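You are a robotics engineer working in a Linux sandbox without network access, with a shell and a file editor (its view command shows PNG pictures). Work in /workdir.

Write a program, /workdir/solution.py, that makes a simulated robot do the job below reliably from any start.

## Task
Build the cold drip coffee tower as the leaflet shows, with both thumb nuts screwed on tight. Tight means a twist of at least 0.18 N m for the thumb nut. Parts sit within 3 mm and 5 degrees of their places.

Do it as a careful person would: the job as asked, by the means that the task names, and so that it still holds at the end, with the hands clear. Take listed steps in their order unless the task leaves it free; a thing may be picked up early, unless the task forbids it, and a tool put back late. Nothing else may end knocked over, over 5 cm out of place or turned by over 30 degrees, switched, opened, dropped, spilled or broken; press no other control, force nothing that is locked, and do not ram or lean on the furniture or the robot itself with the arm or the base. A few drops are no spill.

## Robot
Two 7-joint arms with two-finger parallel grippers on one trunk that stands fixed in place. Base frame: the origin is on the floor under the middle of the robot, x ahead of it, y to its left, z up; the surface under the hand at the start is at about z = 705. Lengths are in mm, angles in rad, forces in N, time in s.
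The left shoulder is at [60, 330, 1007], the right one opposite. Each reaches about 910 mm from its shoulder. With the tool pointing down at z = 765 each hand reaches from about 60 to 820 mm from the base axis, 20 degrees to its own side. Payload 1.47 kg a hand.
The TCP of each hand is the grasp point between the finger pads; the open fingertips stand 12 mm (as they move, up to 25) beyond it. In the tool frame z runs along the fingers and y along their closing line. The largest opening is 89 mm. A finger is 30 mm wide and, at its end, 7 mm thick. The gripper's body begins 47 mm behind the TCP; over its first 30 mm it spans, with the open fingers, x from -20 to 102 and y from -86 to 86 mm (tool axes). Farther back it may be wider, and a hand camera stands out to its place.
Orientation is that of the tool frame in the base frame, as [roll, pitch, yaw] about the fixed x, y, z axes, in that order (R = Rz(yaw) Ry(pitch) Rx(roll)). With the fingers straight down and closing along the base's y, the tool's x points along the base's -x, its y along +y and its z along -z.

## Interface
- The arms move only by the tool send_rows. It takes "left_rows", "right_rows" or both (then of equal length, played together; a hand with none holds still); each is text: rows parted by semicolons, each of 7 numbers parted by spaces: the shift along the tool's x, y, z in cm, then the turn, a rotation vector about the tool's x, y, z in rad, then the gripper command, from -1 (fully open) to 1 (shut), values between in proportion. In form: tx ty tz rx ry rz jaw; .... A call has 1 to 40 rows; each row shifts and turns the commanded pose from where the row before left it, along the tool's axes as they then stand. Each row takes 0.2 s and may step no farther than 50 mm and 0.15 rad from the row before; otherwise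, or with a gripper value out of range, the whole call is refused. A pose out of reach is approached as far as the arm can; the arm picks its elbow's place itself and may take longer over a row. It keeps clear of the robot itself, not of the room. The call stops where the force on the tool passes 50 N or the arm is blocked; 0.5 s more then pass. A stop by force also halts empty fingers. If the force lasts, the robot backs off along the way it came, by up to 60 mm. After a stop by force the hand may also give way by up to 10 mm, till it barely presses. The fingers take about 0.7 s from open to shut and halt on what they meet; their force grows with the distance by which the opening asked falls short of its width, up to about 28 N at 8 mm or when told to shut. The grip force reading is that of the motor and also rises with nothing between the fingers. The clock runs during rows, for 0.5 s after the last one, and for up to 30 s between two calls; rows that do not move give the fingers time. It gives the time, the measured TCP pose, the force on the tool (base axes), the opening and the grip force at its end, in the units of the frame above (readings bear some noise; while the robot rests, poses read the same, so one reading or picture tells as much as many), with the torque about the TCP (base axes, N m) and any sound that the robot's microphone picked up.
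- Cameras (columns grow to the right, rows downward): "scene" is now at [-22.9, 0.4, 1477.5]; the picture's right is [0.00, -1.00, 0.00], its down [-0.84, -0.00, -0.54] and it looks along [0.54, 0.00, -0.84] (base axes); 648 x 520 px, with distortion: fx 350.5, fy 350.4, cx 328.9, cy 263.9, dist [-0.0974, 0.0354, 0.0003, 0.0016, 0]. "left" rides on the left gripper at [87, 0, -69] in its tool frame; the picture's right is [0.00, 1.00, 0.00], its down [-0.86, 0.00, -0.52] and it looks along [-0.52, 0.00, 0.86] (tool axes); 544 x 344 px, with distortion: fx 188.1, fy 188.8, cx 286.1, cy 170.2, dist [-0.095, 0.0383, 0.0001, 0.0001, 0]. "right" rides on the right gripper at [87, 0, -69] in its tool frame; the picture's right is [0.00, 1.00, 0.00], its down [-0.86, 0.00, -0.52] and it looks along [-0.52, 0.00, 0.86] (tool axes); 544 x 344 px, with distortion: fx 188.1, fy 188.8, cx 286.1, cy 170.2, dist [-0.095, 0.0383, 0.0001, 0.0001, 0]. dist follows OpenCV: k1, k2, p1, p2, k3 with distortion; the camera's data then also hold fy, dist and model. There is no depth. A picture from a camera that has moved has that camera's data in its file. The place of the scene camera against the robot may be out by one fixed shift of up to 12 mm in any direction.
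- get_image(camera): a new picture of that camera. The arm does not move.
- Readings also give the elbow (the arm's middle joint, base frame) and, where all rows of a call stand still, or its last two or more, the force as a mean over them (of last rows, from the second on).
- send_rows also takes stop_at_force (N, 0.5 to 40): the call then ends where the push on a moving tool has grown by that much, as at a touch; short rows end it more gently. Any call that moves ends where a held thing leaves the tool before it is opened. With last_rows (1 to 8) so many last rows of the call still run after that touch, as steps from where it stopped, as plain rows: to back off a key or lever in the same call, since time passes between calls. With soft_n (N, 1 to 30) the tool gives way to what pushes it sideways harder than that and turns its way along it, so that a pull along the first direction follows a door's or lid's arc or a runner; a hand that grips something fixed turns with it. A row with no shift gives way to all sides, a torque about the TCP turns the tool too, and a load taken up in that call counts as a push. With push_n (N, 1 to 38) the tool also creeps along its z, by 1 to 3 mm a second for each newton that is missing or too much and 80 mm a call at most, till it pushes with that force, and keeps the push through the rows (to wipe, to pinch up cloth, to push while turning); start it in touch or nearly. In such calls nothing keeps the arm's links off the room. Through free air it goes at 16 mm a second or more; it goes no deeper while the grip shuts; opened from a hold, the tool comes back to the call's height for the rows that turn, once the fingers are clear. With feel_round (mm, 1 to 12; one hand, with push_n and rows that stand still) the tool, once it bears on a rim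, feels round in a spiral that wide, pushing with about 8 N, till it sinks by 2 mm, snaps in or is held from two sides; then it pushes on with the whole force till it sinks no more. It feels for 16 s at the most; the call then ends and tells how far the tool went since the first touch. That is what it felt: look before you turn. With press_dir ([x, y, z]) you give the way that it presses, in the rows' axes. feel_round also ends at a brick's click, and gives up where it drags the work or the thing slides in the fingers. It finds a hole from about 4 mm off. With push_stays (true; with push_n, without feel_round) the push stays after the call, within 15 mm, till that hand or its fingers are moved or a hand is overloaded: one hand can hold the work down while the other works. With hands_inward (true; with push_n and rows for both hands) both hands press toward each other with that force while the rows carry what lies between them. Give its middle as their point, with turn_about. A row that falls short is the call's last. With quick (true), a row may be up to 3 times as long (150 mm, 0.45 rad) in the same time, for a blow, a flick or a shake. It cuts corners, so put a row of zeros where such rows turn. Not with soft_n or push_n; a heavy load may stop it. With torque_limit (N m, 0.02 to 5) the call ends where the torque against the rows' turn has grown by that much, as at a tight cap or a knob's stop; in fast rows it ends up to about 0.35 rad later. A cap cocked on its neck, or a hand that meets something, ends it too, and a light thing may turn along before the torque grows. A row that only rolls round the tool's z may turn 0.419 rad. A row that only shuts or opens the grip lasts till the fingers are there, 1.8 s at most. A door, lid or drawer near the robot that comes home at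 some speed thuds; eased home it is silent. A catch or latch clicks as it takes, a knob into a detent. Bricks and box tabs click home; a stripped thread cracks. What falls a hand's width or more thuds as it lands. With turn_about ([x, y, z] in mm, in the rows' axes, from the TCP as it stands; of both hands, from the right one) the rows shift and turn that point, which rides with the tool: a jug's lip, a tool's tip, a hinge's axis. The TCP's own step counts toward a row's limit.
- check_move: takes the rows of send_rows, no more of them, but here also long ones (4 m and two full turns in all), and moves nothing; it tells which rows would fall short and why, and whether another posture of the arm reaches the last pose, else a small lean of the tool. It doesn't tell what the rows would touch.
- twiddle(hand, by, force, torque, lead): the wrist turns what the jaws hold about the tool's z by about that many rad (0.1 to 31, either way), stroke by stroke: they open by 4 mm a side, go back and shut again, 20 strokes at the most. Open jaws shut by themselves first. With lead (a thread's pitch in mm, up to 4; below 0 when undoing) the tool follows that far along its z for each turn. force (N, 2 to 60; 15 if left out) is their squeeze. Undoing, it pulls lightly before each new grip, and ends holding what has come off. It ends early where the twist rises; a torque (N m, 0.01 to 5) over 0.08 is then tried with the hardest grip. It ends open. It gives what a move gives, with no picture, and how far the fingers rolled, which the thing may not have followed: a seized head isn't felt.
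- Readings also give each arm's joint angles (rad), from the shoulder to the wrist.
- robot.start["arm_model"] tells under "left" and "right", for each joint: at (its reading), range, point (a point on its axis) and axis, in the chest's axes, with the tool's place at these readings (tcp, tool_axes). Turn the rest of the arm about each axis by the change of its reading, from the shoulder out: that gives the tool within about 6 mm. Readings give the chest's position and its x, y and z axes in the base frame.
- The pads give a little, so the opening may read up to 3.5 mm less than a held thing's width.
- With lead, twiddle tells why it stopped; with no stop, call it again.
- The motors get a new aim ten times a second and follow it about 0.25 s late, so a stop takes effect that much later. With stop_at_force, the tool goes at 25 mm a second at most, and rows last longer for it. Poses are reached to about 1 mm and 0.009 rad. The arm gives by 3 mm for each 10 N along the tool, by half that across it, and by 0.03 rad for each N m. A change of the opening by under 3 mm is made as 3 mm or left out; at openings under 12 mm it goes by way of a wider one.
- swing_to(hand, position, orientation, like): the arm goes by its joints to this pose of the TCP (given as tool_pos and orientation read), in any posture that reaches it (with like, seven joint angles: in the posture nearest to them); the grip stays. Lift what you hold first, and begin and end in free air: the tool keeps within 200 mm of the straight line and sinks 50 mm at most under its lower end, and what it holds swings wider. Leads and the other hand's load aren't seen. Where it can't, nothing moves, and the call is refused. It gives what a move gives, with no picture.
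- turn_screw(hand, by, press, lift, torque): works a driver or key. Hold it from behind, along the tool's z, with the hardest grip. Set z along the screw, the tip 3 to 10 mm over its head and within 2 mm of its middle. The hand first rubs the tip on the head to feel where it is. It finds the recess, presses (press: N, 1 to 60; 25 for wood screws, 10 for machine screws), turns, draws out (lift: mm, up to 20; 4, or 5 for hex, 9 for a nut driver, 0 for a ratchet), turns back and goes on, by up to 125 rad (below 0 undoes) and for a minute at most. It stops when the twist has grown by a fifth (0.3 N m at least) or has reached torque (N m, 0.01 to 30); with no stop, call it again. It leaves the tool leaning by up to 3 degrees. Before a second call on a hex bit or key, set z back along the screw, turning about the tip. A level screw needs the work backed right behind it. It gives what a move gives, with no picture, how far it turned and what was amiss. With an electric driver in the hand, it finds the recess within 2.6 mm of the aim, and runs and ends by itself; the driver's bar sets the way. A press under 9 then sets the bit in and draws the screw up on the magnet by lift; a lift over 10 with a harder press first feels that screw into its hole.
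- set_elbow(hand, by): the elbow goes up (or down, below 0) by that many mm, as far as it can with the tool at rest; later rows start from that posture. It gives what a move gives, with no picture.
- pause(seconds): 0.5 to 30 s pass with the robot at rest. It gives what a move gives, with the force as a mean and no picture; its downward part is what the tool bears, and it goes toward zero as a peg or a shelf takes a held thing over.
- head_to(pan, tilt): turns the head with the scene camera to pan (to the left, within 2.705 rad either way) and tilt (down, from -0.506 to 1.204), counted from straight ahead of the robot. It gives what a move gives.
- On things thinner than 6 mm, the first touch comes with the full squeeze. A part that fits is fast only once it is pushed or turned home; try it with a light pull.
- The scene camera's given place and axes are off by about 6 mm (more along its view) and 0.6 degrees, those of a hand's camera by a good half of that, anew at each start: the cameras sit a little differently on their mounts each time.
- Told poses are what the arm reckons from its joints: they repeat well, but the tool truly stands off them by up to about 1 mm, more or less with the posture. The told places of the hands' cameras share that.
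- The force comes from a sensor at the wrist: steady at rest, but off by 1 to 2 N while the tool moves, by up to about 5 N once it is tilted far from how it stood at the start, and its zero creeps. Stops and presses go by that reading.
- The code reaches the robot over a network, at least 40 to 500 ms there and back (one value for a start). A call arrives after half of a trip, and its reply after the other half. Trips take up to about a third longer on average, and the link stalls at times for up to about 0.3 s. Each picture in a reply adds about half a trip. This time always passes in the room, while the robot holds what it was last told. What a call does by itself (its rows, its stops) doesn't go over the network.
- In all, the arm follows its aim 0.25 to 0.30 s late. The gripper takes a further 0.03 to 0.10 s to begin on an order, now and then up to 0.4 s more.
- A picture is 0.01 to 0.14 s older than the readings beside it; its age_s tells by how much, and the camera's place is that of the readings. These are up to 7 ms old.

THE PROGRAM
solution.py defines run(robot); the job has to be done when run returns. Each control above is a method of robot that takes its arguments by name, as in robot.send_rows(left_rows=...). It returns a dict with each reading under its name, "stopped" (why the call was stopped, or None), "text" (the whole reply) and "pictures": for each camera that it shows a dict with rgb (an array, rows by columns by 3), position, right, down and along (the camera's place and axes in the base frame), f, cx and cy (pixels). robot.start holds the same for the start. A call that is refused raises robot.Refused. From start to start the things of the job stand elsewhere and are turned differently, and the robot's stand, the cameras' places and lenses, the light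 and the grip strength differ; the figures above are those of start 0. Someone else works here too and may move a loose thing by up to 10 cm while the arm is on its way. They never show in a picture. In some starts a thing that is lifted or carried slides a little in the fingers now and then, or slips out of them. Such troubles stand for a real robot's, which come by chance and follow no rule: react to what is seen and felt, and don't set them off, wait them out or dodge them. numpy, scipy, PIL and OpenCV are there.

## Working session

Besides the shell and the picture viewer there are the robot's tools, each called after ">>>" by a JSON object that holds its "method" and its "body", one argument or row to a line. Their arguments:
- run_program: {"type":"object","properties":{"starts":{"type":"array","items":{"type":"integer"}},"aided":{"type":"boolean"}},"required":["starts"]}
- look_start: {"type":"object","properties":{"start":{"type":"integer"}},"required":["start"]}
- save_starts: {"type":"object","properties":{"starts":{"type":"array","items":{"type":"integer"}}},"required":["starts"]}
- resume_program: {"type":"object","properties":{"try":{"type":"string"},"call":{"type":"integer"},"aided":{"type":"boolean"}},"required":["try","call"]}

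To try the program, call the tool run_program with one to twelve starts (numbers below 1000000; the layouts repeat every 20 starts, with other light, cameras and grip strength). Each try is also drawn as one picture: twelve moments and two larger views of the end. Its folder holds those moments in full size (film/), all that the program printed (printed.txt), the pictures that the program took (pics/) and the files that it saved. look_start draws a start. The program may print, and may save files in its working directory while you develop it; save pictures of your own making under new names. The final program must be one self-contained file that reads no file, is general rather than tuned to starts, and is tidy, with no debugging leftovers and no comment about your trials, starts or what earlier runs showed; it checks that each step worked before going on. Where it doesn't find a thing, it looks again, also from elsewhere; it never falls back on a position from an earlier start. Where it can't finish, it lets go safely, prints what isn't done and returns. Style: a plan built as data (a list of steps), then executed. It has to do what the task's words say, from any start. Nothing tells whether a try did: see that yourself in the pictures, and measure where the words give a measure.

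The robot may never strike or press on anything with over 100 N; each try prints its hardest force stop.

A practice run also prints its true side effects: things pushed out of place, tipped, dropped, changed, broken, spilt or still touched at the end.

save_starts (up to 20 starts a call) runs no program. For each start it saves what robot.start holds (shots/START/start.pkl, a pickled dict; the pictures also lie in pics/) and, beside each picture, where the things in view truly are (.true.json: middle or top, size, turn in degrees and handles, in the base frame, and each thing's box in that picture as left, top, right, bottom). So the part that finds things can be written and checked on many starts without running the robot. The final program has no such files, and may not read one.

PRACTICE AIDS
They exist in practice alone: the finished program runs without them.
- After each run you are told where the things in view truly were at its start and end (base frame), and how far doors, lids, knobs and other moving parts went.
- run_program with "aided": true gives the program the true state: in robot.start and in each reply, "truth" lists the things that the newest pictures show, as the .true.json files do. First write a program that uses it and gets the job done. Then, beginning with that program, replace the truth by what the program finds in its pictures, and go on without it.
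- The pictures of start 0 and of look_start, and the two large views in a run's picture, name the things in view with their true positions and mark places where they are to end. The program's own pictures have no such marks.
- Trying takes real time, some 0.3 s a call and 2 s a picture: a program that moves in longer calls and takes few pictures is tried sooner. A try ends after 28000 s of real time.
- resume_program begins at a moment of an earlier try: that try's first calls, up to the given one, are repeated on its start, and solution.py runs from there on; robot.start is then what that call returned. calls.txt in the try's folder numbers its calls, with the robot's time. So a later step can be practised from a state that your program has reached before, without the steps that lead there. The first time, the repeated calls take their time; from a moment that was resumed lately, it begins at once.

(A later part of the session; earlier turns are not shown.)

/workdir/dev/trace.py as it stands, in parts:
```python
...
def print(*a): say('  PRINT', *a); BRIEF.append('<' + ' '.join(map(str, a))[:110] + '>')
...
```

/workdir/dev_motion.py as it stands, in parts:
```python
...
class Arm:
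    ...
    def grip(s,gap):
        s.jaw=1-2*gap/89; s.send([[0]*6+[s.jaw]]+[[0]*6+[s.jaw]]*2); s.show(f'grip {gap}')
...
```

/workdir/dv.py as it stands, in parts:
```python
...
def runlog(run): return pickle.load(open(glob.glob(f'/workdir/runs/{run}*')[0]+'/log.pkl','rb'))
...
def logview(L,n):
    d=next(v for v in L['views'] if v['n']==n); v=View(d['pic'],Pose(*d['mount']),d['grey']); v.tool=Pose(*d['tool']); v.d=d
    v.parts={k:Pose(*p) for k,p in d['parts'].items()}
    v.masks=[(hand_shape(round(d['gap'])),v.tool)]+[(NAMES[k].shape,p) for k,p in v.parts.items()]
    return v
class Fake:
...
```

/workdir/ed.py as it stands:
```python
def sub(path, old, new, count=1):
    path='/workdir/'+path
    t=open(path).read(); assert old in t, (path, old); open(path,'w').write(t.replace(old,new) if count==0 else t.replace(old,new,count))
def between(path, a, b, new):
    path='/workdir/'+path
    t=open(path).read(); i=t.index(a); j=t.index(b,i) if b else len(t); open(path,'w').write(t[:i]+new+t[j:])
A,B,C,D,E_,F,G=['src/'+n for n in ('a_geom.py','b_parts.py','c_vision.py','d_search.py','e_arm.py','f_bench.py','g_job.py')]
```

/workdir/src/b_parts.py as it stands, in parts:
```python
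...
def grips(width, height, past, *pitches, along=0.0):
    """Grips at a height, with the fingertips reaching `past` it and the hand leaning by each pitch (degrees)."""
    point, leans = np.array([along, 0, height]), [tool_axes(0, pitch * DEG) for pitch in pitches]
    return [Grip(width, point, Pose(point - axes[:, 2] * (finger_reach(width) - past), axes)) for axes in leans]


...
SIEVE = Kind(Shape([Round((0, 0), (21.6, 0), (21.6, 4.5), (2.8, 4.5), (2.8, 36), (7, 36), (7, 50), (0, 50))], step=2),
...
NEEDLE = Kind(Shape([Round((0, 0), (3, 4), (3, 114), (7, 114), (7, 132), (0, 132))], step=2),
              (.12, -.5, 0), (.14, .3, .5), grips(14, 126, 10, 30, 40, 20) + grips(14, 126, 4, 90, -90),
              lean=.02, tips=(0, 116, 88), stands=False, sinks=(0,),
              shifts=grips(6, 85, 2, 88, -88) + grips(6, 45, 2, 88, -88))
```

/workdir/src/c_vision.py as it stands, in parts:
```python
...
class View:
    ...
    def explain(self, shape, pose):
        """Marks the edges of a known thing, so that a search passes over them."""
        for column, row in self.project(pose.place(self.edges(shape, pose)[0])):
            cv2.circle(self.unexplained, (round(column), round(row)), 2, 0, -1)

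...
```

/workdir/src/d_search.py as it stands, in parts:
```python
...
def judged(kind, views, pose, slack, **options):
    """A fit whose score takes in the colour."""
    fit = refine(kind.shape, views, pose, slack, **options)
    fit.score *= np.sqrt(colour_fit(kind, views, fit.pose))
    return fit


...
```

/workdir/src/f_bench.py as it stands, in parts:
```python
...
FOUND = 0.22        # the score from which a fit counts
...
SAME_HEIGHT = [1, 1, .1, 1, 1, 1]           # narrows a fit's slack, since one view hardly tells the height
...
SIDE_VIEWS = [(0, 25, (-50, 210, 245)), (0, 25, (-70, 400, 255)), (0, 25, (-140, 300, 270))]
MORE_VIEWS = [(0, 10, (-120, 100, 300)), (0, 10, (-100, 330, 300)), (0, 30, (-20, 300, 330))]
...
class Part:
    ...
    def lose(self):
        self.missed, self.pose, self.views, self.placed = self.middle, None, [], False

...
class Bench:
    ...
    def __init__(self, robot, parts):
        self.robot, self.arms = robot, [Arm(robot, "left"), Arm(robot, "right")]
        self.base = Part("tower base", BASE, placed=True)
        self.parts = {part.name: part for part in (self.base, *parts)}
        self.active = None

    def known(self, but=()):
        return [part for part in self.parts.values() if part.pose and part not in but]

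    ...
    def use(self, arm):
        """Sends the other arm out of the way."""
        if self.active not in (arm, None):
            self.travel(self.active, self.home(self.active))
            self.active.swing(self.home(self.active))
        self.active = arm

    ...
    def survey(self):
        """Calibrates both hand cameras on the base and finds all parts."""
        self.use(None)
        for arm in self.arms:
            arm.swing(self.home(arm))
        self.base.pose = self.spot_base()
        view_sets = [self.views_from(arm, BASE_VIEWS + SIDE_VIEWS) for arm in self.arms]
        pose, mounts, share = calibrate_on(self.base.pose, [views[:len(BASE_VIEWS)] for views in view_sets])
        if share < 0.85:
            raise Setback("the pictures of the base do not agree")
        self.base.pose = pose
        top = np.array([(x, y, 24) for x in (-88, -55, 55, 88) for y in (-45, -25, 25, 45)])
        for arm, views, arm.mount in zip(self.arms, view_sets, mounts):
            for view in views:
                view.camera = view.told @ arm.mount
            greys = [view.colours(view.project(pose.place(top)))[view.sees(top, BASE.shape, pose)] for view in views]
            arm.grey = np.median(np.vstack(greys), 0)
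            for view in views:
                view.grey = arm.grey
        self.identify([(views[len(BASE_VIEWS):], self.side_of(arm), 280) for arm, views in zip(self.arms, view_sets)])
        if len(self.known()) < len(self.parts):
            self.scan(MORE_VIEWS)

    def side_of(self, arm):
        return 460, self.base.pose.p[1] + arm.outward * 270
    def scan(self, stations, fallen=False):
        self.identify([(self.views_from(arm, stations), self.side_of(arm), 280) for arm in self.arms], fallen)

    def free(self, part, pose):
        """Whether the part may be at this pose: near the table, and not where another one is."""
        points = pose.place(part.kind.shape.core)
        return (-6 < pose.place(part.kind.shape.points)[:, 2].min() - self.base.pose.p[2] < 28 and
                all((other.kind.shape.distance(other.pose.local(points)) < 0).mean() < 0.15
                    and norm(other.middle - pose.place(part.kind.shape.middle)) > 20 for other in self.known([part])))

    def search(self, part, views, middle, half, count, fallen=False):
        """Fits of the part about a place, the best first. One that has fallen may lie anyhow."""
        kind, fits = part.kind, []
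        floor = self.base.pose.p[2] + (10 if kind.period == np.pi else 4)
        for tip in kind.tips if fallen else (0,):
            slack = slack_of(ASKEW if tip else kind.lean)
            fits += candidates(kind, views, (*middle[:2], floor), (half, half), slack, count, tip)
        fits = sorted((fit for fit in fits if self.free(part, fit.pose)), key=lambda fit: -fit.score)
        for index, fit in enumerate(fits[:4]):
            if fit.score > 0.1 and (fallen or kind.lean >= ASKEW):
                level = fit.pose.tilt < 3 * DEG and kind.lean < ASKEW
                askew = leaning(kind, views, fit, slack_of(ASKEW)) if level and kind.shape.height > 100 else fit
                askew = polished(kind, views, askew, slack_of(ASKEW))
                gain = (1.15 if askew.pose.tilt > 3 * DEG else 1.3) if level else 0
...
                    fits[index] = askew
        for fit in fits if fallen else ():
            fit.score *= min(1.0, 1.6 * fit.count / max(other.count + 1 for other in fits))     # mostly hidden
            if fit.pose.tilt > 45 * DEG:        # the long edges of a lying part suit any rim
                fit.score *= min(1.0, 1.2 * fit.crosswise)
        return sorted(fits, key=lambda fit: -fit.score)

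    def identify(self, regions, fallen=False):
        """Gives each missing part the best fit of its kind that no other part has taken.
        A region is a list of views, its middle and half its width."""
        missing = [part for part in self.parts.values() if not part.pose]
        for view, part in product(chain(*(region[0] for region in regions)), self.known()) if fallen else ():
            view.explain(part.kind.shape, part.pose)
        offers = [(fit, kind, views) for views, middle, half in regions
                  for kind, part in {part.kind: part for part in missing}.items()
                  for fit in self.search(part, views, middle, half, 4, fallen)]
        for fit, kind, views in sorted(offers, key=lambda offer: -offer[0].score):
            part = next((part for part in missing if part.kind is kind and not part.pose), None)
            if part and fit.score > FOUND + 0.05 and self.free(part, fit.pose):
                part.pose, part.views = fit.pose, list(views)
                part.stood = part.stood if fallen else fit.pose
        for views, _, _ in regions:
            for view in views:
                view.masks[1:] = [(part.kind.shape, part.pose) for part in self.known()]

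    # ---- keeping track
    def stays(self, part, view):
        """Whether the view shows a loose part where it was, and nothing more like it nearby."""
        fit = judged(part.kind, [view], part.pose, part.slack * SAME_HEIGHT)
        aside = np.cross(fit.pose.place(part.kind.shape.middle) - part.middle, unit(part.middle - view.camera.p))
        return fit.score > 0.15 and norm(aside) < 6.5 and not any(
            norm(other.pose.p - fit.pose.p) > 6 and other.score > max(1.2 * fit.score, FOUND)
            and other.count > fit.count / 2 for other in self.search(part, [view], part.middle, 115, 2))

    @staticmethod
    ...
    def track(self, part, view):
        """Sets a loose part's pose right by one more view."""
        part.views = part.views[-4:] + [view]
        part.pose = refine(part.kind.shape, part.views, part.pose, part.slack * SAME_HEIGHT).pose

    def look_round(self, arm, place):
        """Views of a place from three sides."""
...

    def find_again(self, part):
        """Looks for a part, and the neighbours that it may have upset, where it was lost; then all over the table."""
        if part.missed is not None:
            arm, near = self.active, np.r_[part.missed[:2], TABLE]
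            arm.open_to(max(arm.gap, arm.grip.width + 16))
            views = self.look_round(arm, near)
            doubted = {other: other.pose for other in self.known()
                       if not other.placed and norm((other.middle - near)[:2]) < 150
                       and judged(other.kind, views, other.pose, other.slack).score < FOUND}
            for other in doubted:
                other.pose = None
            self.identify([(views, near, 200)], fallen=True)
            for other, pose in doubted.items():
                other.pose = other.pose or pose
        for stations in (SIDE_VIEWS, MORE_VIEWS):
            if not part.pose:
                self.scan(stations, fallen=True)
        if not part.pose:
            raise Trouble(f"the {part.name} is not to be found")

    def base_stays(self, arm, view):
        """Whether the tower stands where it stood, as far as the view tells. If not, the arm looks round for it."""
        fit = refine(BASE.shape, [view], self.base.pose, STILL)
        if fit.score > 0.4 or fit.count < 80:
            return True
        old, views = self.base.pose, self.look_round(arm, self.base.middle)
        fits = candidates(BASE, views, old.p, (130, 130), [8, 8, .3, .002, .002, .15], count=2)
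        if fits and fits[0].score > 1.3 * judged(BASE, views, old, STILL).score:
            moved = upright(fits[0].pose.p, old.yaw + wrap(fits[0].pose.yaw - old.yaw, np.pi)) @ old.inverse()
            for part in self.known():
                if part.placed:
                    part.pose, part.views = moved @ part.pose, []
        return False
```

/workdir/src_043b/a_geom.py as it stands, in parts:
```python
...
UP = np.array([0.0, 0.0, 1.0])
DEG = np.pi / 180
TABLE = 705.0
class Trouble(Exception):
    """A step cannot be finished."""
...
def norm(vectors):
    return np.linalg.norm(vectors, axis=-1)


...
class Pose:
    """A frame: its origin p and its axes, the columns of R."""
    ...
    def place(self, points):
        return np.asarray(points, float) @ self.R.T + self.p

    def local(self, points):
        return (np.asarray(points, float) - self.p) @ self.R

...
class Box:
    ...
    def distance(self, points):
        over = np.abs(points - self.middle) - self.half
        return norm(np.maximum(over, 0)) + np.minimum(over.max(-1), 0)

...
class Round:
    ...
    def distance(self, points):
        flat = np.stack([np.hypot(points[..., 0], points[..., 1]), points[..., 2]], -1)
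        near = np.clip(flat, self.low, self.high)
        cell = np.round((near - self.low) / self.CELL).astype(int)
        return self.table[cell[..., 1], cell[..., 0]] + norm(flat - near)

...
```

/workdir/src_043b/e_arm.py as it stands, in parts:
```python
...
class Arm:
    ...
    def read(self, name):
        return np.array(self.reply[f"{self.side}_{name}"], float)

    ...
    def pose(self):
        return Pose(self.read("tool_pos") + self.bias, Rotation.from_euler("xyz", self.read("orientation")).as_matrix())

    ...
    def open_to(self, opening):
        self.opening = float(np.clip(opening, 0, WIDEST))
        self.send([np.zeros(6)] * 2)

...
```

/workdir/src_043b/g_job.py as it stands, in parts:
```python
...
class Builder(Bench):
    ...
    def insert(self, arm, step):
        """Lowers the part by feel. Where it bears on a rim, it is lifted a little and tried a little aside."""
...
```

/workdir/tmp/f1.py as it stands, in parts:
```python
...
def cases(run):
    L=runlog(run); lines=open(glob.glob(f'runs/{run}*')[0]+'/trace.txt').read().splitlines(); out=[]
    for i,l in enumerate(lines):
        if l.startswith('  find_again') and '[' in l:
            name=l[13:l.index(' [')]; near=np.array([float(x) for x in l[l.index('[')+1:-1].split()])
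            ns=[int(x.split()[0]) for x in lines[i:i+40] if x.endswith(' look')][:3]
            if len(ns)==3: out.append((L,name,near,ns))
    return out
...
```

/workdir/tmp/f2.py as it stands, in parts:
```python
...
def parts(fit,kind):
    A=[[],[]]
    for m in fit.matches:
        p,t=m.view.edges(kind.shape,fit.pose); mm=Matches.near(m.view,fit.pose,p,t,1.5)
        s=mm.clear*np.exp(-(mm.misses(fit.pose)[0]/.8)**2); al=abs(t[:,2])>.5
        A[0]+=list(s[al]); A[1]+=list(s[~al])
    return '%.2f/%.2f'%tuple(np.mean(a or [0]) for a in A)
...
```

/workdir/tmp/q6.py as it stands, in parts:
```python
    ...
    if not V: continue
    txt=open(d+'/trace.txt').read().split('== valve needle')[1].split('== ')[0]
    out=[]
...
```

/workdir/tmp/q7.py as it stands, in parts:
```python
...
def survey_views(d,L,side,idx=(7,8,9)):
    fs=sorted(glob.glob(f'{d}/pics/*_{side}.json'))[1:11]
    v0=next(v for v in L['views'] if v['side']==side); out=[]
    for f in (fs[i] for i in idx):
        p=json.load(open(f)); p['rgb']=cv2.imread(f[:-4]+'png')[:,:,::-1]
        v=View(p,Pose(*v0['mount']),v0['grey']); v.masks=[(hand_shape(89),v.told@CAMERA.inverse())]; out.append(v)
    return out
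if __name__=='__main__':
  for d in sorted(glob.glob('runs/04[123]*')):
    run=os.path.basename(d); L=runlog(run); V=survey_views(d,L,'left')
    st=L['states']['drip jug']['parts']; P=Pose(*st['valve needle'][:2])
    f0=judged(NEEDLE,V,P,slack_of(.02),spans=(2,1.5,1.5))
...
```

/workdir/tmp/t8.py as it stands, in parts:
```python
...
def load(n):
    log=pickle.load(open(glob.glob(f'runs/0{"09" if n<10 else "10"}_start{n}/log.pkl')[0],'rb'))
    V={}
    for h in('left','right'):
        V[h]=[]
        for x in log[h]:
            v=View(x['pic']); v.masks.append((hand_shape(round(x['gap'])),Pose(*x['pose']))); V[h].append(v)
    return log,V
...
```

```bash
cd /workdir && sed -n 104,231p src/a_geom.py; python3 - <<'EOF'
import json,glob
for n in range(0,20,3):
    for f in glob.glob(f'/workdir/shots/{n}/pics/*.true.json')[:3]:
        T=json.load(open(f)); T=T if isinstance(T,list) else T.get('things',T)
        t=[x for x in T if x['name']=='valve needle']
        if t: print(n,t[0]); break
EOF
cat tmp/f_before.txt | tail -n +14
```

```text
# ---------------------------------------------------------------- shapes

class Box:
    """A block of the given width and depth about (x, y), between two heights."""

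    def __init__(self, width, depth, low, high, x=0.0, y=0.0):
        self.middle = np.array([x, y, (low + high) / 2])
        self.half = np.array([width, depth, high - low]) / 2

    def distance(self, points):
        over = np.abs(points - self.middle) - self.half
        return norm(np.maximum(over, 0)) + np.minimum(over.max(-1), 0)

    def creases(self, step):
        for axis in range(3):
            count = max(5, int(2 * self.half[axis] / step))
            along = np.linspace(-1, 1, count) * max(self.half[axis] - 1.5, 0.5 * self.half[axis])
            tangent = np.eye(3)[axis]
            for a, b in ((1, 1), (1, -1), (-1, 1), (-1, -1)):
                corner = self.middle + np.roll([0, a, b], axis) * self.half
                yield corner + along[:, None] * tangent, np.tile(tangent, (count, 1))

    def outlines(self, eye, step):
        return ()


class Round:
    """A body of revolution about z; its section is a polygon of (radius, height) corners."""
    CELL, RIM = 0.25, 4.0

    def __init__(self, *section):
        self.section = np.array(section, float)
        self.low = np.array([0, self.section[:, 1].min()]) - self.RIM
        self.high = self.section.max(0) + self.RIM
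        corners = np.where(self.section[:, :1] > 0, self.section, self.section - [self.RIM, 0])
        solid = np.zeros(np.ceil((self.high - self.low) / self.CELL).astype(int)[::-1] + 1, np.uint8)
        cv2.fillPoly(solid, [np.round((corners - self.low) / self.CELL).astype(np.int32)], 1)
        outside, inside = (cv2.distanceTransform(m, cv2.DIST_L2, 5) for m in (1 - solid, solid))
        self.table = (outside - np.maximum(inside - 1, 0)) * self.CELL

    def distance(self, points):
        flat = np.stack([np.hypot(points[..., 0], points[..., 1]), points[..., 2]], -1)
        near = np.clip(flat, self.low, self.high)
        cell = np.round((near - self.low) / self.CELL).astype(int)
        return self.table[cell[..., 1], cell[..., 0]] + norm(flat - near)

    def creases(self, step):
        for radius, height in self.section[self.section[:, 0] > 0]:
            a = np.linspace(0, 2 * np.pi, max(16, int(2 * np.pi * radius / step)), endpoint=False)
            yield (np.stack([radius * np.cos(a), radius * np.sin(a), 0 * a + height], 1),
                   np.stack([-np.sin(a), np.cos(a), 0 * a], 1))

    def outlines(self, eye, step):
        """The lines along which the eye's rays graze the walls."""
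        away, facing = max(np.hypot(eye[0], eye[1]), 1e-6), np.arctan2(eye[1], eye[0])
        for (r0, z0), (r1, z1) in zip(self.section, np.roll(self.section, -1, 0)):
            if z1 - z0 < 2 or max(r0, r1) == 0:
                continue
            cosine = (r0 + (r1 - r0) * (eye[2] - z0) / (z1 - z0)) / away
            if abs(cosine) >= 1:
                continue
            count = max(3, int(np.hypot(r1 - r0, z1 - z0) / step * 1.5))
            share = (np.arange(count)[:, None] + 0.5) / count
            for a in facing + np.arccos(cosine) * np.array([-1, 1]):
                start, end = (np.array([r * np.cos(a), r * np.sin(a), z]) for r, z in ((r0, z0), (r1, z1)))
                yield start + share * (end - start), np.tile(unit(end - start), (count, 1))


def disc(radius, low, high):
    return Round((0, low), (radius, low), (radius, high), (0, high))


class Shape:
    """Solids less cuts, with the edges that a camera can see of them."""

    def __init__(self, solids, cuts=(), step=3.0):
        self.solids, self.cuts, self.step = solids, cuts, step
        self.round = all(isinstance(body, Round) for body in solids)
        lines = [line for body in (*solids, *cuts) for line in body.creases(step)]
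        points, tangents = (np.vstack(column) for column in zip(*lines))
        # A real crease has neither half nor all or none of its surroundings inside the shape.
        side = unit(np.cross(tangents, [0.3, 0.5, 0.8]))
        a = np.linspace(0, 2 * np.pi, 32, endpoint=False)[:, None, None]
        around = points + 0.9 * (np.cos(a) * side + np.sin(a) * np.cross(tangents, side))
        filled = (self.distance(around) < 0).mean(0)
        real = (abs(filled - 0.5) > 0.07) & (abs(filled - 0.5) < 0.45)
        self.points, self.tangents = points[real], tangents[real]
        self.middle = (self.points.min(0) + self.points.max(0)) / 2
        self.reach = norm(self.points - self.middle).max() + 2
        self.height = self.points[:, 2].max()
        cloud = np.random.default_rng(0).uniform(self.points.min(0), self.points.max(0), (4000, 3))
        self.core = cloud[self.distance(cloud) < -0.7][:60]

    def distance(self, points):
        gap = np.min([body.distance(points) for body in self.solids], 0)
        for cut in self.cuts:
            gap = np.maximum(gap, 0.02 - cut.distance(points))
        return gap

    def resting(self, tip):
        """Its pose when it rests about the origin, tipped over by so many degrees."""
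        tipped = Pose(R=turn([0, tip * DEG, 0]))
        return tipped.moved(-np.r_[tipped.place(self.middle)[:2], tipped.place(self.points)[:, 2].min()])

    def hides(self, points, eye, margin=-0.35):
        """Which of the points are out of the eye's sight behind this shape."""
        ways, lengths = unit(eye - points), norm(eye - points)
        along = ((self.middle - points) * ways).sum(1)
        spare = self.reach ** 2 - norm(self.middle - points) ** 2 + along ** 2
        hidden = np.zeros(len(points), bool)
        live = np.flatnonzero(spare > 0)
        half = np.sqrt(spare[live])
        at, end = np.maximum(along[live] - half, 1.0), np.minimum(along[live] + half, lengths[live])
        while len(live):
            gap = self.distance(points[live] + at[:, None] * ways[live])
            hidden[live] = (gap < margin) & (at < end)
            at = at + np.maximum(gap, 1.2)
            going = ~hidden[live] & (at < end)
            live, at, end = live[going], at[going], end[going]
        return hidden

    def edges(self, eye):
        """Points and tangents of the creases and outlines that show from the eye."""
        lines = [(self.points, self.tangents)]
        lines += [line for body in self.solids for line in body.outlines(eye, self.step)]
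        points, tangents = (np.vstack(column) for column in zip(*lines))
        shown = ~self.hides(points, eye) & (self.distance(points) < 0.5)
        return points[shown], tangents[shown]
0 {'name': 'valve needle', 'centre': [417.0, 198.0, 775.0], 'size': [14.0, 14.0, 132.0], 'yaw': -84.0, 'tilt': 2, 'foot_top_z': [709.0, 841.0], 'box': [236, 245, 249, 274]}
3 {'name': 'valve needle', 'centre': [468.0, 98.0, 775.0], 'size': [14.0, 14.0, 132.0], 'yaw': -85.0, 'tilt': 2, 'foot_top_z': [709.0, 841.0], 'box': [242, 260, 254, 284]}
6 {'name': 'valve needle', 'centre': [430.0, 150.0, 775.0], 'size': [14.0, 14.0, 132.0], 'yaw': -86.0, 'tilt': 2, 'foot_top_z': [709.0, 841.0], 'box': [237, 255, 251, 284]}
9 {'name': 'valve needle', 'centre': [569.0, 148.0, 775.0], 'size': [14.0, 14.0, 132.0], 'yaw': -88.0, 'tilt': 2, 'foot_top_z': [709.0, 841.0], 'box': [228, 256, 241, 286]}
12 {'name': 'valve needle', 'centre': [573.0, 94.0, 775.0], 'size': [14.0, 14.0, 132.0], 'yaw': -95.0, 'tilt': 2, 'foot_top_z': [709.0, 841.0], 'box': [264, 290, 273, 316]}
15 {'name': 'valve needle', 'centre': [544.0, 253.0, 775.0], 'size': [14.0, 14.0, 132.0], 'yaw': -93.0, 'tilt': 2, 'foot_top_z': [709.0, 841.0], 'box': [240, 235, 251, 261]}
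18 {'name': 'valve needle', 'centre': [430.0, 245.0, 775.0], 'size': [14.0, 14.0, 132.0], 'yaw': -86.0, 'tilt': 2, 'foot_top_z': [709.0, 841.0], 'box': [225, 237, 241, 265]}
valve needle       21s 0.49 n744 t107 d76 e5/105 | 0.49 n746 t109 d78 e4/105 | 0.36 n700 t76 d76 e3/105 | 0.20 n720 t108 d68 e12/105
valve needle       19s 0.21 n738 t93 d142 e142/88 | 0.20 n745 t117 d199 e199/88 | 0.19 n735 t92 d136 e135/88 | 0.17 n746 t116 d24 e38/88
```

```bash
cd /workdir && cat > tmp/q10.py <<'EOF'
exec(open('/workdir/tmp/q7.py').read().split("if __name__")[0])
cut=float(sys.argv[1]); e0=NEEDLE.shape.edges
def edges(eye):
    p,t=e0(eye); k=p[:,2]>cut; return p[k],t[k]
NEEDLE.shape.edges=edges
def truth(n):
    for f in glob.glob(f'/workdir/shots/{n%20}/pics/*.true.json'):
        T=json.load(open(f)); T=T if isinstance(T,list) else T.get('things',T)
        t=[x for x in T if x['name']=='valve needle']
        if t: return np.array(t[0]['centre'])
R=[]
for d in sorted(glob.glob('runs/04[123]*')):
    run=os.path.basename(d); n=int(run[-3:])
    if n in (213,): continue
    L=runlog(run); V=survey_views(d,L,'left'); T=truth(n)
    b=Builder(Fake(L))
    for k,(p,Rm,pl) in L['states']['drip jug']['parts'].items(): b.parts[k].pose=Pose(p,Rm)
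    part=b.parts['valve needle']; part.pose=None
    F=b.search(part,V,T,60,4); f=F[0]; part.pose,part.views=f.pose,V
    o=f'{f.score:.2f} {np.round(f.pose.R[:2,2]/DEG,1)} {np.round(f.pose.place([0,0,66])-T,1)}'
    txt=open(d+'/trace.txt').read()
    if '== valve needle' in txt:
        sec=txt.split('== valve needle')[1].split('PRINT')[0].split('held d')[0]
        ns=[int(x.split()[0]) for x in sec.splitlines() if x.endswith(' look')][:3]
        for i,k in enumerate(ns):
            v=logview(L,k); v.masks=[m for m in v.masks if m[0] is not NEEDLE.shape]
            if i<2:
                fit=judged(NEEDLE,[v],part.pose,part.slack*SAME_HEIGHT); O=b.search(part,[v],part.middle,115,2)
                O=[x for x in O if norm(x.pose.p-fit.pose.p)>6 and x.score>max(1.2*fit.score,FOUND) and x.count>fit.count/2]
                o+=f' | {fit.score:.2f}'+''.join(f' ALARM {x.score:.2f} top{norm(x.pose.place(UP*132)-fit.pose.place(UP*132)):.0f}' for x in O[:1])
            b.track(part,v)
        o+=f' || {np.round(part.pose.R[:2,2]/DEG,1)} {np.round(part.pose.place([0,0,66])-T,1)}'
        R.append(np.r_[part.pose.R[:2,2]/DEG,part.pose.place([0,0,66])-T])
    print(n,o,flush=True)
print(np.median(R,0),np.std(R,0))
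EOF
pkill -f tmp/f1.py; (OMP_NUM_THREADS=1 python3 tmp/q10.py -1 > tmp/n_a.txt 2>&1 &) ; OMP_NUM_THREADS=1 timeout 560 python3 tmp/q10.py 35 > tmp/n_b.txt 2>&1; sleep 10; cat tmp/n_a.txt; echo; cat tmp/n_b.txt
```

```text
200 0.37 [ 1.3 -3.2] [0.4 5.5 0.1] | 0.55 || [ 1.3 -3.2] [0.5 5.2 0.2]
201 0.38 [ 1.6 -0.1] [ 0.3  0.  -2.8] | 0.39 | 0.44 || [ 1.8 -0.8] [-0.1  1.  -2.6]
202 0.44 [1.5 1.1] [ 1.   1.3 -0.9] | 0.39 | 0.38 || [ 2.3 -0.2] [ 0.5  2.1 -1.1]
203 0.41 [ 1.6 -0.1] [-0.2  1.2 -0.7] | 0.45 | 0.33 || [1.8 0.2] [-0.5  1.  -0.5]
204 0.43 [1.6 0.6] [ 0.1 -0.3 -1.4] | 0.40 | 0.44 || [2.  0.1] [-0.4  0.5 -1.3]
205 0.39 [ 1.6 -0.1] [-1.3  1.4 -0.2] | 0.44 | 0.43 || [ 2.2 -0.1] [-1.4  1.7 -0.3]
206 0.41 [ 2.2 -0.5] [-0.2  0.1 -3.5]
207 0.40 [2.2 0.6] [-0.3  0.5 -2.9]
208 0.39 [1.9 0.5] [ 0.1  0.2 -2.1] | 0.33 | 0.36 || [1.8 0.6] [-0.1  0.4 -1.7]
209 0.47 [1.2 0.7] [ 0.9 -0.6 -0.8] | 0.59 | 0.41 || [1.8 0.2] [ 0.3  0.2 -0.6]
210 0.41 [1.8 0.9] [ 0.7  0.3 -1.8] | 0.44 | 0.31 || [1.1 2.9] [ 1.3 -1.4 -1.6]
211 0.37 [1.6 0.3] [-0.4  0.7 -1.7] | 0.53 | 0.36 || [ 2.5 -0.6] [-0.8  1.3 -1.6]
212 0.43 [2.  0.2] [ 1.4 -0.1 -2.8] | 0.42 | 0.39 || [1.1 0.1] [ 1.5 -0.1 -2.3]
214 0.36 [ 1.5 -0. ] [-1.   0.2 -2.6] | 0.33 | 0.42 || [2.4 2.1] [-1.1 -1.5 -1.6]
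215 0.39 [1.9 0.6] [ 0.2 -0.1 -1.3] | 0.57 | 0.37 || [ 2.5 -0.4] [-0.4  0.4 -1.3]
216 0.37 [2.1 0. ] [-0.4  0.7 -1.3]
217 0.38 [ 1.  -0.4] [-0.8 -0.8 -4.4] | 0.49 | 0.37 || [ 2.2 -0.3] [-1.8  0.3 -4.3]
218 0.39 [ 1.9 -0.4] [ 0.3  0.1 -2.4] | 0.41 | 0.37 || [1.9 0.6] [ 0.   0.3 -1.8]
219 0.51 [1.8 0.6] [ 0.1 -0.3 -1.2] | 0.47 | 0.40 || [ 2.  -0.4] [-0.2  0.6 -1.1]
221 0.44 [ 2.  -0.4] [-0.   0.8 -3.8] | 0.41 | 0.41 || [ 1.9 -0.2] [-0.1  1.2 -3.4]
226 0.38 [1.2 0.4] [-0.3 -1.4 -1.7] | 0.26 ALARM 0.50 top3 || [1.4 0.7] [-0.5 -1.  -1.6]
227 0.43 [1.4 1. ] [-0.5 -0.3 -0.7] | 0.33 | 0.42 || [1.6 2. ] [-0.5 -1.  -0.7]
229 0.41 [ 1.1 -0.4] [-0.2  0.2 -3.9] | 0.47 | 0.34 || [1.7 0. ] [-0.9  0.7 -3.7]
225 0.42 [ 2.1 -0.1] [-0.1  0.1 -1.3]
230 0.43 [2.1 0.7] [-0.5  1.  -2.4] | 0.46 | 0.43 || [2.2 0.2] [-0.9  1.6 -1.9]
231 0.36 [ 1.2 -0. ] [ 0.1 -0.7 -4.3] | 0.41 | 0.44 || [1.4 0.1] [ 0.   0.  -4.2]
232 0.46 [1.2 1.1] [ 0.9  0.4 -1. ] | 0.53 | 0.30 || [1.  1.3] [ 1.3 -0.4 -1.1]
233 0.44 [1.6 0.7] [ 0.8 -0.4 -0.4] | 0.50 | 0.47 || [1.6 0.4] [ 0.8  0.1 -0.3]
234 0.39 [ 2.  -1.4] [ 0.2  0.1 -3.9] | 0.34 | 0.39 || [ 2.1 -0.6] [ 0.2  0.4 -3.6]
235 0.44 [ 1.7 -0. ] [ 1.1  0.1 -1.7] | 0.41 | 0.38 || [1.9 0.1] [ 0.9 -0.4 -1.7]
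236 0.42 [1.2 1.2] [ 0.8 -0.1 -1.3] | 0.41 | 0.35 || [ 1.8 -0.1] [ 0.1  0.7 -1.3]
237 0.42 [0.7 0.6] [ 0.7 -1.1 -2. ] | 0.37 | 0.30 ALARM 0.45 top0 || [0.3 1.6] [ 0.9 -1.5 -1.8]
238 0.33 [-2.5  2.8] [ 3.3 -1.9 -2.4] | 0.40 | 0.28 ALARM 0.35 top1 || [-2.2  3.3] [ 3.9 -2.4 -2.8]
239 0.34 [ 1.7 -0.1] [-0.3 -0.5 -3.1] | 0.34 | 0.31 || [ 2.3 -0.6] [-1.   1.6 -2.9]
256 0.43 [ 1.6 -0.1] [ 0.7 -0.1 -2. ] | 0.37 | 0.38 || [ 1.7 -0.1] [ 0.6  0.  -1.8]
[ 1.8   0.12 -0.07  0.39 -1.64] [0.85 1.18 1.05 1.36 1.12]

200 0.45 [1.9 1.1] [-0.2  0.3  0.1] | 0.46 || [1.9 0.8] [-0.2  0.6  0.2]
201 0.49 [1.7 1.1] [ 0.2 -0.6 -1.5] | 0.39 | 0.32 || [1.6 2.6] [ 0.4 -2.4 -1.5]
202 0.52 [1.7 0.8] [ 0.9  1.5 -1.2] | 0.50 | 0.47 || [1.9 0.2] [ 0.8  1.7 -1.3]
203 0.49 [1.6 0.5] [-0.3  0.7 -0.5] | 0.47 | 0.39 || [1.6 0.1] [-0.3  1.  -0.4]
204 0.50 [1.9 0.6] [-0.2 -0.3 -1.5] | 0.45 | 0.46 || [2.1 0.3] [-0.5  0.4 -1.3]
205 0.45 [1.9 0.3] [-1.5  1.1 -0.6] | 0.49 | 0.50 || [2.4 0.2] [-1.7  1.5 -0.6]
206 0.48 [2.  0.2] [-0.  -0.3 -3. ]
207 0.48 [2.2 0.3] [-0.4  0.6 -2.9]
208 0.47 [1.8 0.4] [ 0.2 -0.  -2.3] | 0.39 | 0.45 || [1.6 0.9] [ 0.1  0.1 -2. ]
209 0.53 [1.4 0.6] [ 0.7 -0.6 -0.9] | 0.53 | 0.42 || [1.8 0.5] [ 0.4 -0.1 -0.6]
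210 0.50 [2.2 0.6] [ 0.5  0.5 -2.6] | 0.45 ALARM 0.57 top2 | 0.35 ALARM 0.47 top0 || [1.9 0.8] [ 0.3  0.8 -2.2]
211 0.43 [2. 0.] [-0.6  0.9 -1.6] | 0.56 | 0.41 || [2.3 0.1] [-0.6  0.6 -1.5]
212 0.52 [2.1 0.2] [ 1.4 -0.2 -3. ] | 0.42 | 0.45 || [1.3 0.2] [ 1.4 -0.2 -2.6]
214 0.47 [2.1 0.5] [-0.9  0.1 -1.1] | 0.56 | 0.39 || [2.4 0.1] [-1.   0.4 -1. ]
215 0.43 [1.8 0.5] [ 0.2  0.  -1.5] | 0.56 | 0.38 || [1.4 0.1] [ 0.1 -0.1 -1.4]
216 0.44 [1.9 0.6] [-0.3  0.3 -1. ]
217 0.41 [ 1.4 -0.2] [-1.  -0.6 -3.5] | 0.44 | 0.37 || [ 2.1 -0. ] [-1.5  0.1 -3.3]
218 0.45 [ 2.  -0.1] [ 0.2  0.1 -2.1] | 0.40 | 0.40 || [1.6 1. ] [ 0.2 -0.1 -1.6]
219 0.57 [1.9 0.8] [ 0.1 -0.5 -1.2] | 0.54 | 0.44 || [ 2.1 -0.4] [-0.3  0.6 -1.1]
221 0.51 [ 2.  -0.3] [ 0.   0.7 -3.7] | 0.50 | 0.41 || [1.7 0.5] [ 0.   0.6 -3.3]
226 0.44 [1.6 0.7] [-0.5 -1.3 -1.3] | 0.46 || [1.6 0.9] [-0.6 -1.1 -1.2]
227 0.49 [1.8 0.7] [-0.8 -0.2 -1.2] | 0.49 | 0.42 || [2.2 1. ] [-1.1 -0.  -1.1]
229 0.46 [1.4 0.2] [-0.4 -0.2 -3.9] | 0.50 | 0.45 || [1.7 0.3] [-0.9  0.5 -3.6]
225 0.49 [2.1 0.2] [-0.  -0.  -1.1]
230 0.52 [2.3 0.6] [-0.7  1.1 -2.6] | 0.56 | 0.41 || [2.  0.8] [-0.6  1.  -2.3]
231 0.42 [ 1.3 -0.3] [ 0.  -0.6 -4.5] | 0.45 | 0.42 || [ 1.3 -0. ] [-0.   0.1 -4.4]
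232 0.54 [1.8 0.6] [ 0.6  0.7 -1.5] | 0.47 | 0.38 || [1.  1.6] [ 1.3 -0.6 -1.4]
233 0.51 [1.8 0.8] [ 0.6 -0.4 -0.5] | 0.49 | 0.48 || [1.8 0.4] [ 0.6  0.1 -0.4]
234 0.46 [ 2.3 -0.8] [ 0.1 -0.3 -3.4] | 0.45 | 0.39 || [ 2.1 -0.1] [ 0.2 -0.  -3. ]
235 0.50 [2.  0.2] [ 0.9 -0.2 -1.8] | 0.47 | 0.42 || [ 1.9 -0.3] [ 0.8 -0.1 -1.7]
236 0.49 [1.5 1.2] [ 0.6 -0.1 -1.6] | 0.43 | 0.43 || [1.7 0.2] [ 0.2  0.4 -1.5]
237 0.49 [1.2 0.9] [ 0.3 -1.3 -1.7] | 0.41 | 0.48 || [0.9 1.3] [ 0.4 -1.3 -1.6]
238 0.51 [2.1 0.8] [-0.4  0.4 -1.4] | 0.58 | 0.54 || [2.1 0.3] [-0.5  1.  -1.3]
239 0.43 [1.8 1.6] [-0.4 -0.5 -0.6] | 0.35 | 0.38 || [2.1 2. ] [-0.5 -0.9 -0.6]
256 0.50 [ 1.7 -0.1] [ 0.7 -0.1 -2.1] | 0.40 | 0.35 || [ 1.7 -0.2] [ 0.6  0.1 -1.9]
[ 1.77  0.28  0.03  0.11 -1.46] [0.37 0.66 0.74 0.81 1.02]
```

```bash
cd /workdir && cat > tmp/e59.py <<'EOF'
import sys; sys.path.insert(0,'/workdir')
from ed import *
sub(A,'''    """Solids less cuts, with the edges that a camera can see of them."""

    def __init__(self, solids, cuts=(), step=3.0):
        self.solids, self.cuts, self.step = solids, cuts, step
''','''    """Solids less cuts, with the edges that a camera can see of them. Under `sunk` a holder hides the shape."""

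    def __init__(self, solids, cuts=(), step=3.0, sunk=-np.inf):
        self.solids, self.cuts, self.step, self.sunk = solids, cuts, step, sunk
''')
sub(A,"(self.distance(points) < 0.5)\n","(self.distance(points) < 0.5) & (points[:, 2] > self.sunk)\n")
sub(B,"(7, 132), (0, 132))], step=2)","(7, 132), (0, 132))], step=2, sunk=35)")
sub(B,'''grips(14, 50, 9, 0, 8),
             tips=(0, 140, 108), shifts=grips(14, 29.5, 2.2, 72) + grips(14, 43, 4, 108, -108), sinks=())''',
'''grips(14, 50, 9, 0, 8), tips=(0, 140, 108), sinks=(),
             shifts=grips(14, 29.5, 2.2, 72) + grips(14, 43, 4, 108, -108) + grips(43, 2.2, 6, 115, -115, 130, 100))''')
sub(F,'''        return fit.score > 0.15 and norm(aside) < 6.5 and not any(
            norm(other.pose.p - fit.pose.p) > 6 and other.score > max(1.2 * fit.score, FOUND)
            and other.count > fit.count / 2 for other in self.search(part, [view], part.middle, 115, 2))
''','''        ends = np.outer([0, part.kind.shape.height], UP)
        return fit.score > 0.15 and norm(aside) < 6.5 and not any(
            norm(other.pose.place(ends) - fit.pose.place(ends)).min() > 6 and other.count > fit.count / 2
            and other.score > max(1.2 * fit.score, FOUND) for other in self.search(part, [view], part.middle, 115, 2))
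''')
between(F,'''    def find_again(self, part):''','''    def base_stays''','''    def look_near(self, place):
        """Looks about a place for the missing parts, and for the neighbours that they may have upset."""
        place = np.r_[place[:2], TABLE]
        views = self.look_round(self.active, place)
        doubted = {other: other.pose for other in self.known()
                   if not other.placed and norm((other.middle - place)[:2]) < 150
                   and judged(other.kind, views, other.pose, other.slack).score < FOUND}
        for other in doubted:
            other.pose = None
        self.identify([(views, place, 200)], fallen=True)
        for other, pose in doubted.items():
            other.pose = other.pose or pose

    def find_again(self, part):
        """Looks for a part where it was lost, then all over the table."""
        if part.missed is not None:
            self.active.open_to(max(self.active.gap, self.active.grip.width + 16))
            self.look_near(part.missed)
        for stations in (SIDE_VIEWS, MORE_VIEWS):
            if not part.pose:
                self.scan(stations, fallen=True)
                if part.pose:       # what shows from afar may be something else
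                    part.lose()
                    self.use(min(self.arms, key=lambda arm: norm(arm.shoulder - part.missed)))
                    self.look_near(part.missed)
        if not part.pose:
            raise Trouble(f"the {part.name} is not to be found")

''')
sub(F,'''        self.active = None

''','''        self.active = None
        self.far = np.inf       # how far ahead a part can lie; beyond stands the leaflet, with its pictures of parts

''')
sub(F,'''            self.scan(MORE_VIEWS)
''','''            self.scan(MORE_VIEWS)
        self.far = max(part.middle[0] for part in self.known()) + 120
''')
between(F,'''        """Whether the part may be at this pose''','''    def search(''','''        """Whether the part may be at this pose: near the table, and not where another one is."""
        shape = part.kind.shape
        points, middle = pose.place(shape.core), pose.place(shape.middle)
        return -6 < pose.place(shape.points)[:, 2].min() - self.base.pose.p[2] < 28 and middle[0] < self.far and all(
            (other.kind.shape.distance(other.pose.local(points)) < 0).mean() < 0.15 and norm(other.middle - middle) > 20
            for other in self.known([part]))

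''')
sub(F,'''        for view, part in product(chain(*(region[0] for region in regions)), self.known()) if fallen else ():
            view.explain(part.kind.shape, part.pose)
''','''        shown = [view for views, _, _ in regions for view in views]
        for view, part in product(shown, self.known()) if fallen else ():
            view.explain(part.kind.shape, part.pose)
''')
sub(F,'''        for views, _, _ in regions:
            for view in views:
                view.masks[1:] = [(part.kind.shape, part.pose) for part in self.known()]
''','''        for view in shown:
            view.masks[1:] = [(part.kind.shape, part.pose) for part in self.known()]
''')
EOF
python3 tmp/e59.py; awk 'length>120{print FILENAME": "FNR}' src/*.py; diff -r src_043 src | head -150
sed -e 's/        F=b.search/        if hasattr(V[0],"explain"): [v.explain(q.kind.shape,q.pose) for v in V for q in b.known()]\n        F=b.search/' tmp/f1.py > tmp/f1b.py
(OMP_NUM_THREADS=1 nohup python3 -u tmp/f1b.py 043_start225 043_start237 043_start239 043_start238 040_start103 040_start118 037_start143 038_start143 036_start148 > tmp/f_after.txt 2>&1 &)
(SRC=src_043b OMP_NUM_THREADS=1 nohup python3 -u tmp/f1b.py 040_start103 040_start118 037_start143 038_start143 036_start148 > tmp/f_before3.txt 2>&1 &)
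```

```text
diff -r src_043/a_geom.py src/a_geom.py
177c177
<     """Solids less cuts, with the edges that a camera can see of them."""
---
>     """Solids less cuts, with the edges that a camera can see of them. Under `sunk` a holder hides the shape."""
179,180c179,180
<     def __init__(self, solids, cuts=(), step=3.0):
<         self.solids, self.cuts, self.step = solids, cuts, step
---
>     def __init__(self, solids, cuts=(), step=3.0, sunk=-np.inf):
>         self.solids, self.cuts, self.step, self.sunk = solids, cuts, step, sunk
230c230
<         shown = ~self.hides(points, eye) & (self.distance(points) < 0.5)
---
>         shown = ~self.hides(points, eye) & (self.distance(points) < 0.5) & (points[:, 2] > self.sunk)
diff -r src_043/b_parts.py src/b_parts.py
92,94c92,94
<              (0, -.02, .05), (.07, .05, .5), grips(14, 50, 9, 0, 8),
<              tips=(0, 108), shifts=grips(14, 29.5, 2.2, 72) + grips(14, 43, 4, 108, -108), sinks=())
< NEEDLE = Kind(Shape([Round((0, 0), (3, 4), (3, 114), (7, 114), (7, 132), (0, 132))], step=2),
---
>              (.04, -.04, -.1), (.08, .06, .55), grips(14, 50, 9, 0, 8), tips=(0, 140, 108), sinks=(),
>              shifts=grips(14, 29.5, 2.2, 72) + grips(14, 43, 4, 108, -108) + grips(43, 2.2, 6, 115, -115, 130, 100))
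> NEEDLE = Kind(Shape([Round((0, 0), (3, 4), (3, 114), (7, 114), (7, 132), (0, 132))], step=2, sunk=35),
diff -r src_043/c_vision.py src/c_vision.py
21a22
>         self.unexplained = np.ones(self.image.shape[:2], np.float32)
69a71,75
> 
>     def explain(self, shape, pose):
>         """Marks the edges of a known thing, so that a search passes over them."""
>         for column, row in self.project(pose.place(self.edges(shape, pose)[0])):
>             cv2.circle(self.unexplained, (round(column), round(row)), 2, 0, -1)
diff -r src_043/d_search.py src/d_search.py
12a13
>         doubled *= cv2.remap(view.unexplained, pixels.astype(np.float32), None, cv2.INTER_LINEAR)
diff -r src_043/f_bench.py src/f_bench.py
58a59
>         self.far = np.inf       # how far ahead a part can lie; beyond stands the leaflet, with its pictures of parts
195a197
>         self.far = max(part.middle[0] for part in self.known()) + 120
205,208c207,211
<         points = pose.place(part.kind.shape.core)
<         return (-6 < pose.place(part.kind.shape.points)[:, 2].min() - self.base.pose.p[2] < 28 and
<                 all((other.kind.shape.distance(other.pose.local(points)) < 0).mean() < 0.15
<                     and norm(other.middle - pose.place(part.kind.shape.middle)) > 20 for other in self.known([part])))
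---
>         shape = part.kind.shape
>         points, middle = pose.place(shape.core), pose.place(shape.middle)
>         return -6 < pose.place(shape.points)[:, 2].min() - self.base.pose.p[2] < 28 and middle[0] < self.far and all(
>             (other.kind.shape.distance(other.pose.local(points)) < 0).mean() < 0.15 and norm(other.middle - middle) > 20
>             for other in self.known([part]))
224c227
<                 if askew.score > gain * fit.score and askew.pose.tilt < 130 * DEG:
---
>                 if askew.score > gain * fit.score and askew.pose.tilt < (max(kind.tips) + 40) * DEG:
235a239,241
>         shown = [view for views, _, _ in regions for view in views]
>         for view, part in product(shown, self.known()) if fallen else ():
>             view.explain(part.kind.shape, part.pose)
244,246c250,251
<         for views, _, _ in regions:
<             for view in views:
<                 view.masks[1:] = [(part.kind.shape, part.pose) for part in self.known()]
---
>         for view in shown:
>             view.masks[1:] = [(part.kind.shape, part.pose) for part in self.known()]
253a259
>         ends = np.outer([0, part.kind.shape.height], UP)
255,256c261,262
<             norm(other.pose.p - fit.pose.p) > 6 and other.score > max(1.2 * fit.score, FOUND)
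<             and other.count > fit.count / 2 for other in self.search(part, [view], part.middle, 115, 2))
---
>             norm(other.pose.place(ends) - fit.pose.place(ends)).min() > 6 and other.count > fit.count / 2
>             and other.score > max(1.2 * fit.score, FOUND) for other in self.search(part, [view], part.middle, 115, 2))
279a286,298
>     def look_near(self, place):
>         """Looks about a place for the missing parts, and for the neighbours that they may have upset."""
>         place = np.r_[place[:2], TABLE]
>         views = self.look_round(self.active, place)
>         doubted = {other: other.pose for other in self.known()
>                    if not other.placed and norm((other.middle - place)[:2]) < 150
>                    and judged(other.kind, views, other.pose, other.slack).score < FOUND}
>         for other in doubted:
>             other.pose = None
>         self.identify([(views, place, 200)], fallen=True)
>         for other, pose in doubted.items():
>             other.pose = other.pose or pose
> 
281c300
<         """Looks for a part, and the neighbours that it may have upset, where it was lost; then all over the table."""
---
>         """Looks for a part where it was lost, then all over the table."""
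283,293c302,303
<             arm, near = self.active, np.r_[part.missed[:2], TABLE]
<             arm.open_to(max(arm.gap, arm.grip.width + 16))
<             views = self.look_round(arm, near)
<             doubted = {other: other.pose for other in self.known()
<                        if not other.placed and norm((other.middle - near)[:2]) < 150
<                        and judged(other.kind, views, other.pose, other.slack).score < FOUND}
<             for other in doubted:
<                 other.pose = None
<             self.identify([(views, near, 200)], fallen=True)
<             for other, pose in doubted.items():
<                 other.pose = other.pose or pose
---
>             self.active.open_to(max(self.active.gap, self.active.grip.width + 16))
>             self.look_near(part.missed)
296a307,310
>                 if part.pose:       # what shows from afar may be something else
>                     part.lose()
>                     self.use(min(self.arms, key=lambda arm: norm(arm.shoulder - part.missed)))
>                     self.look_near(part.missed)
```

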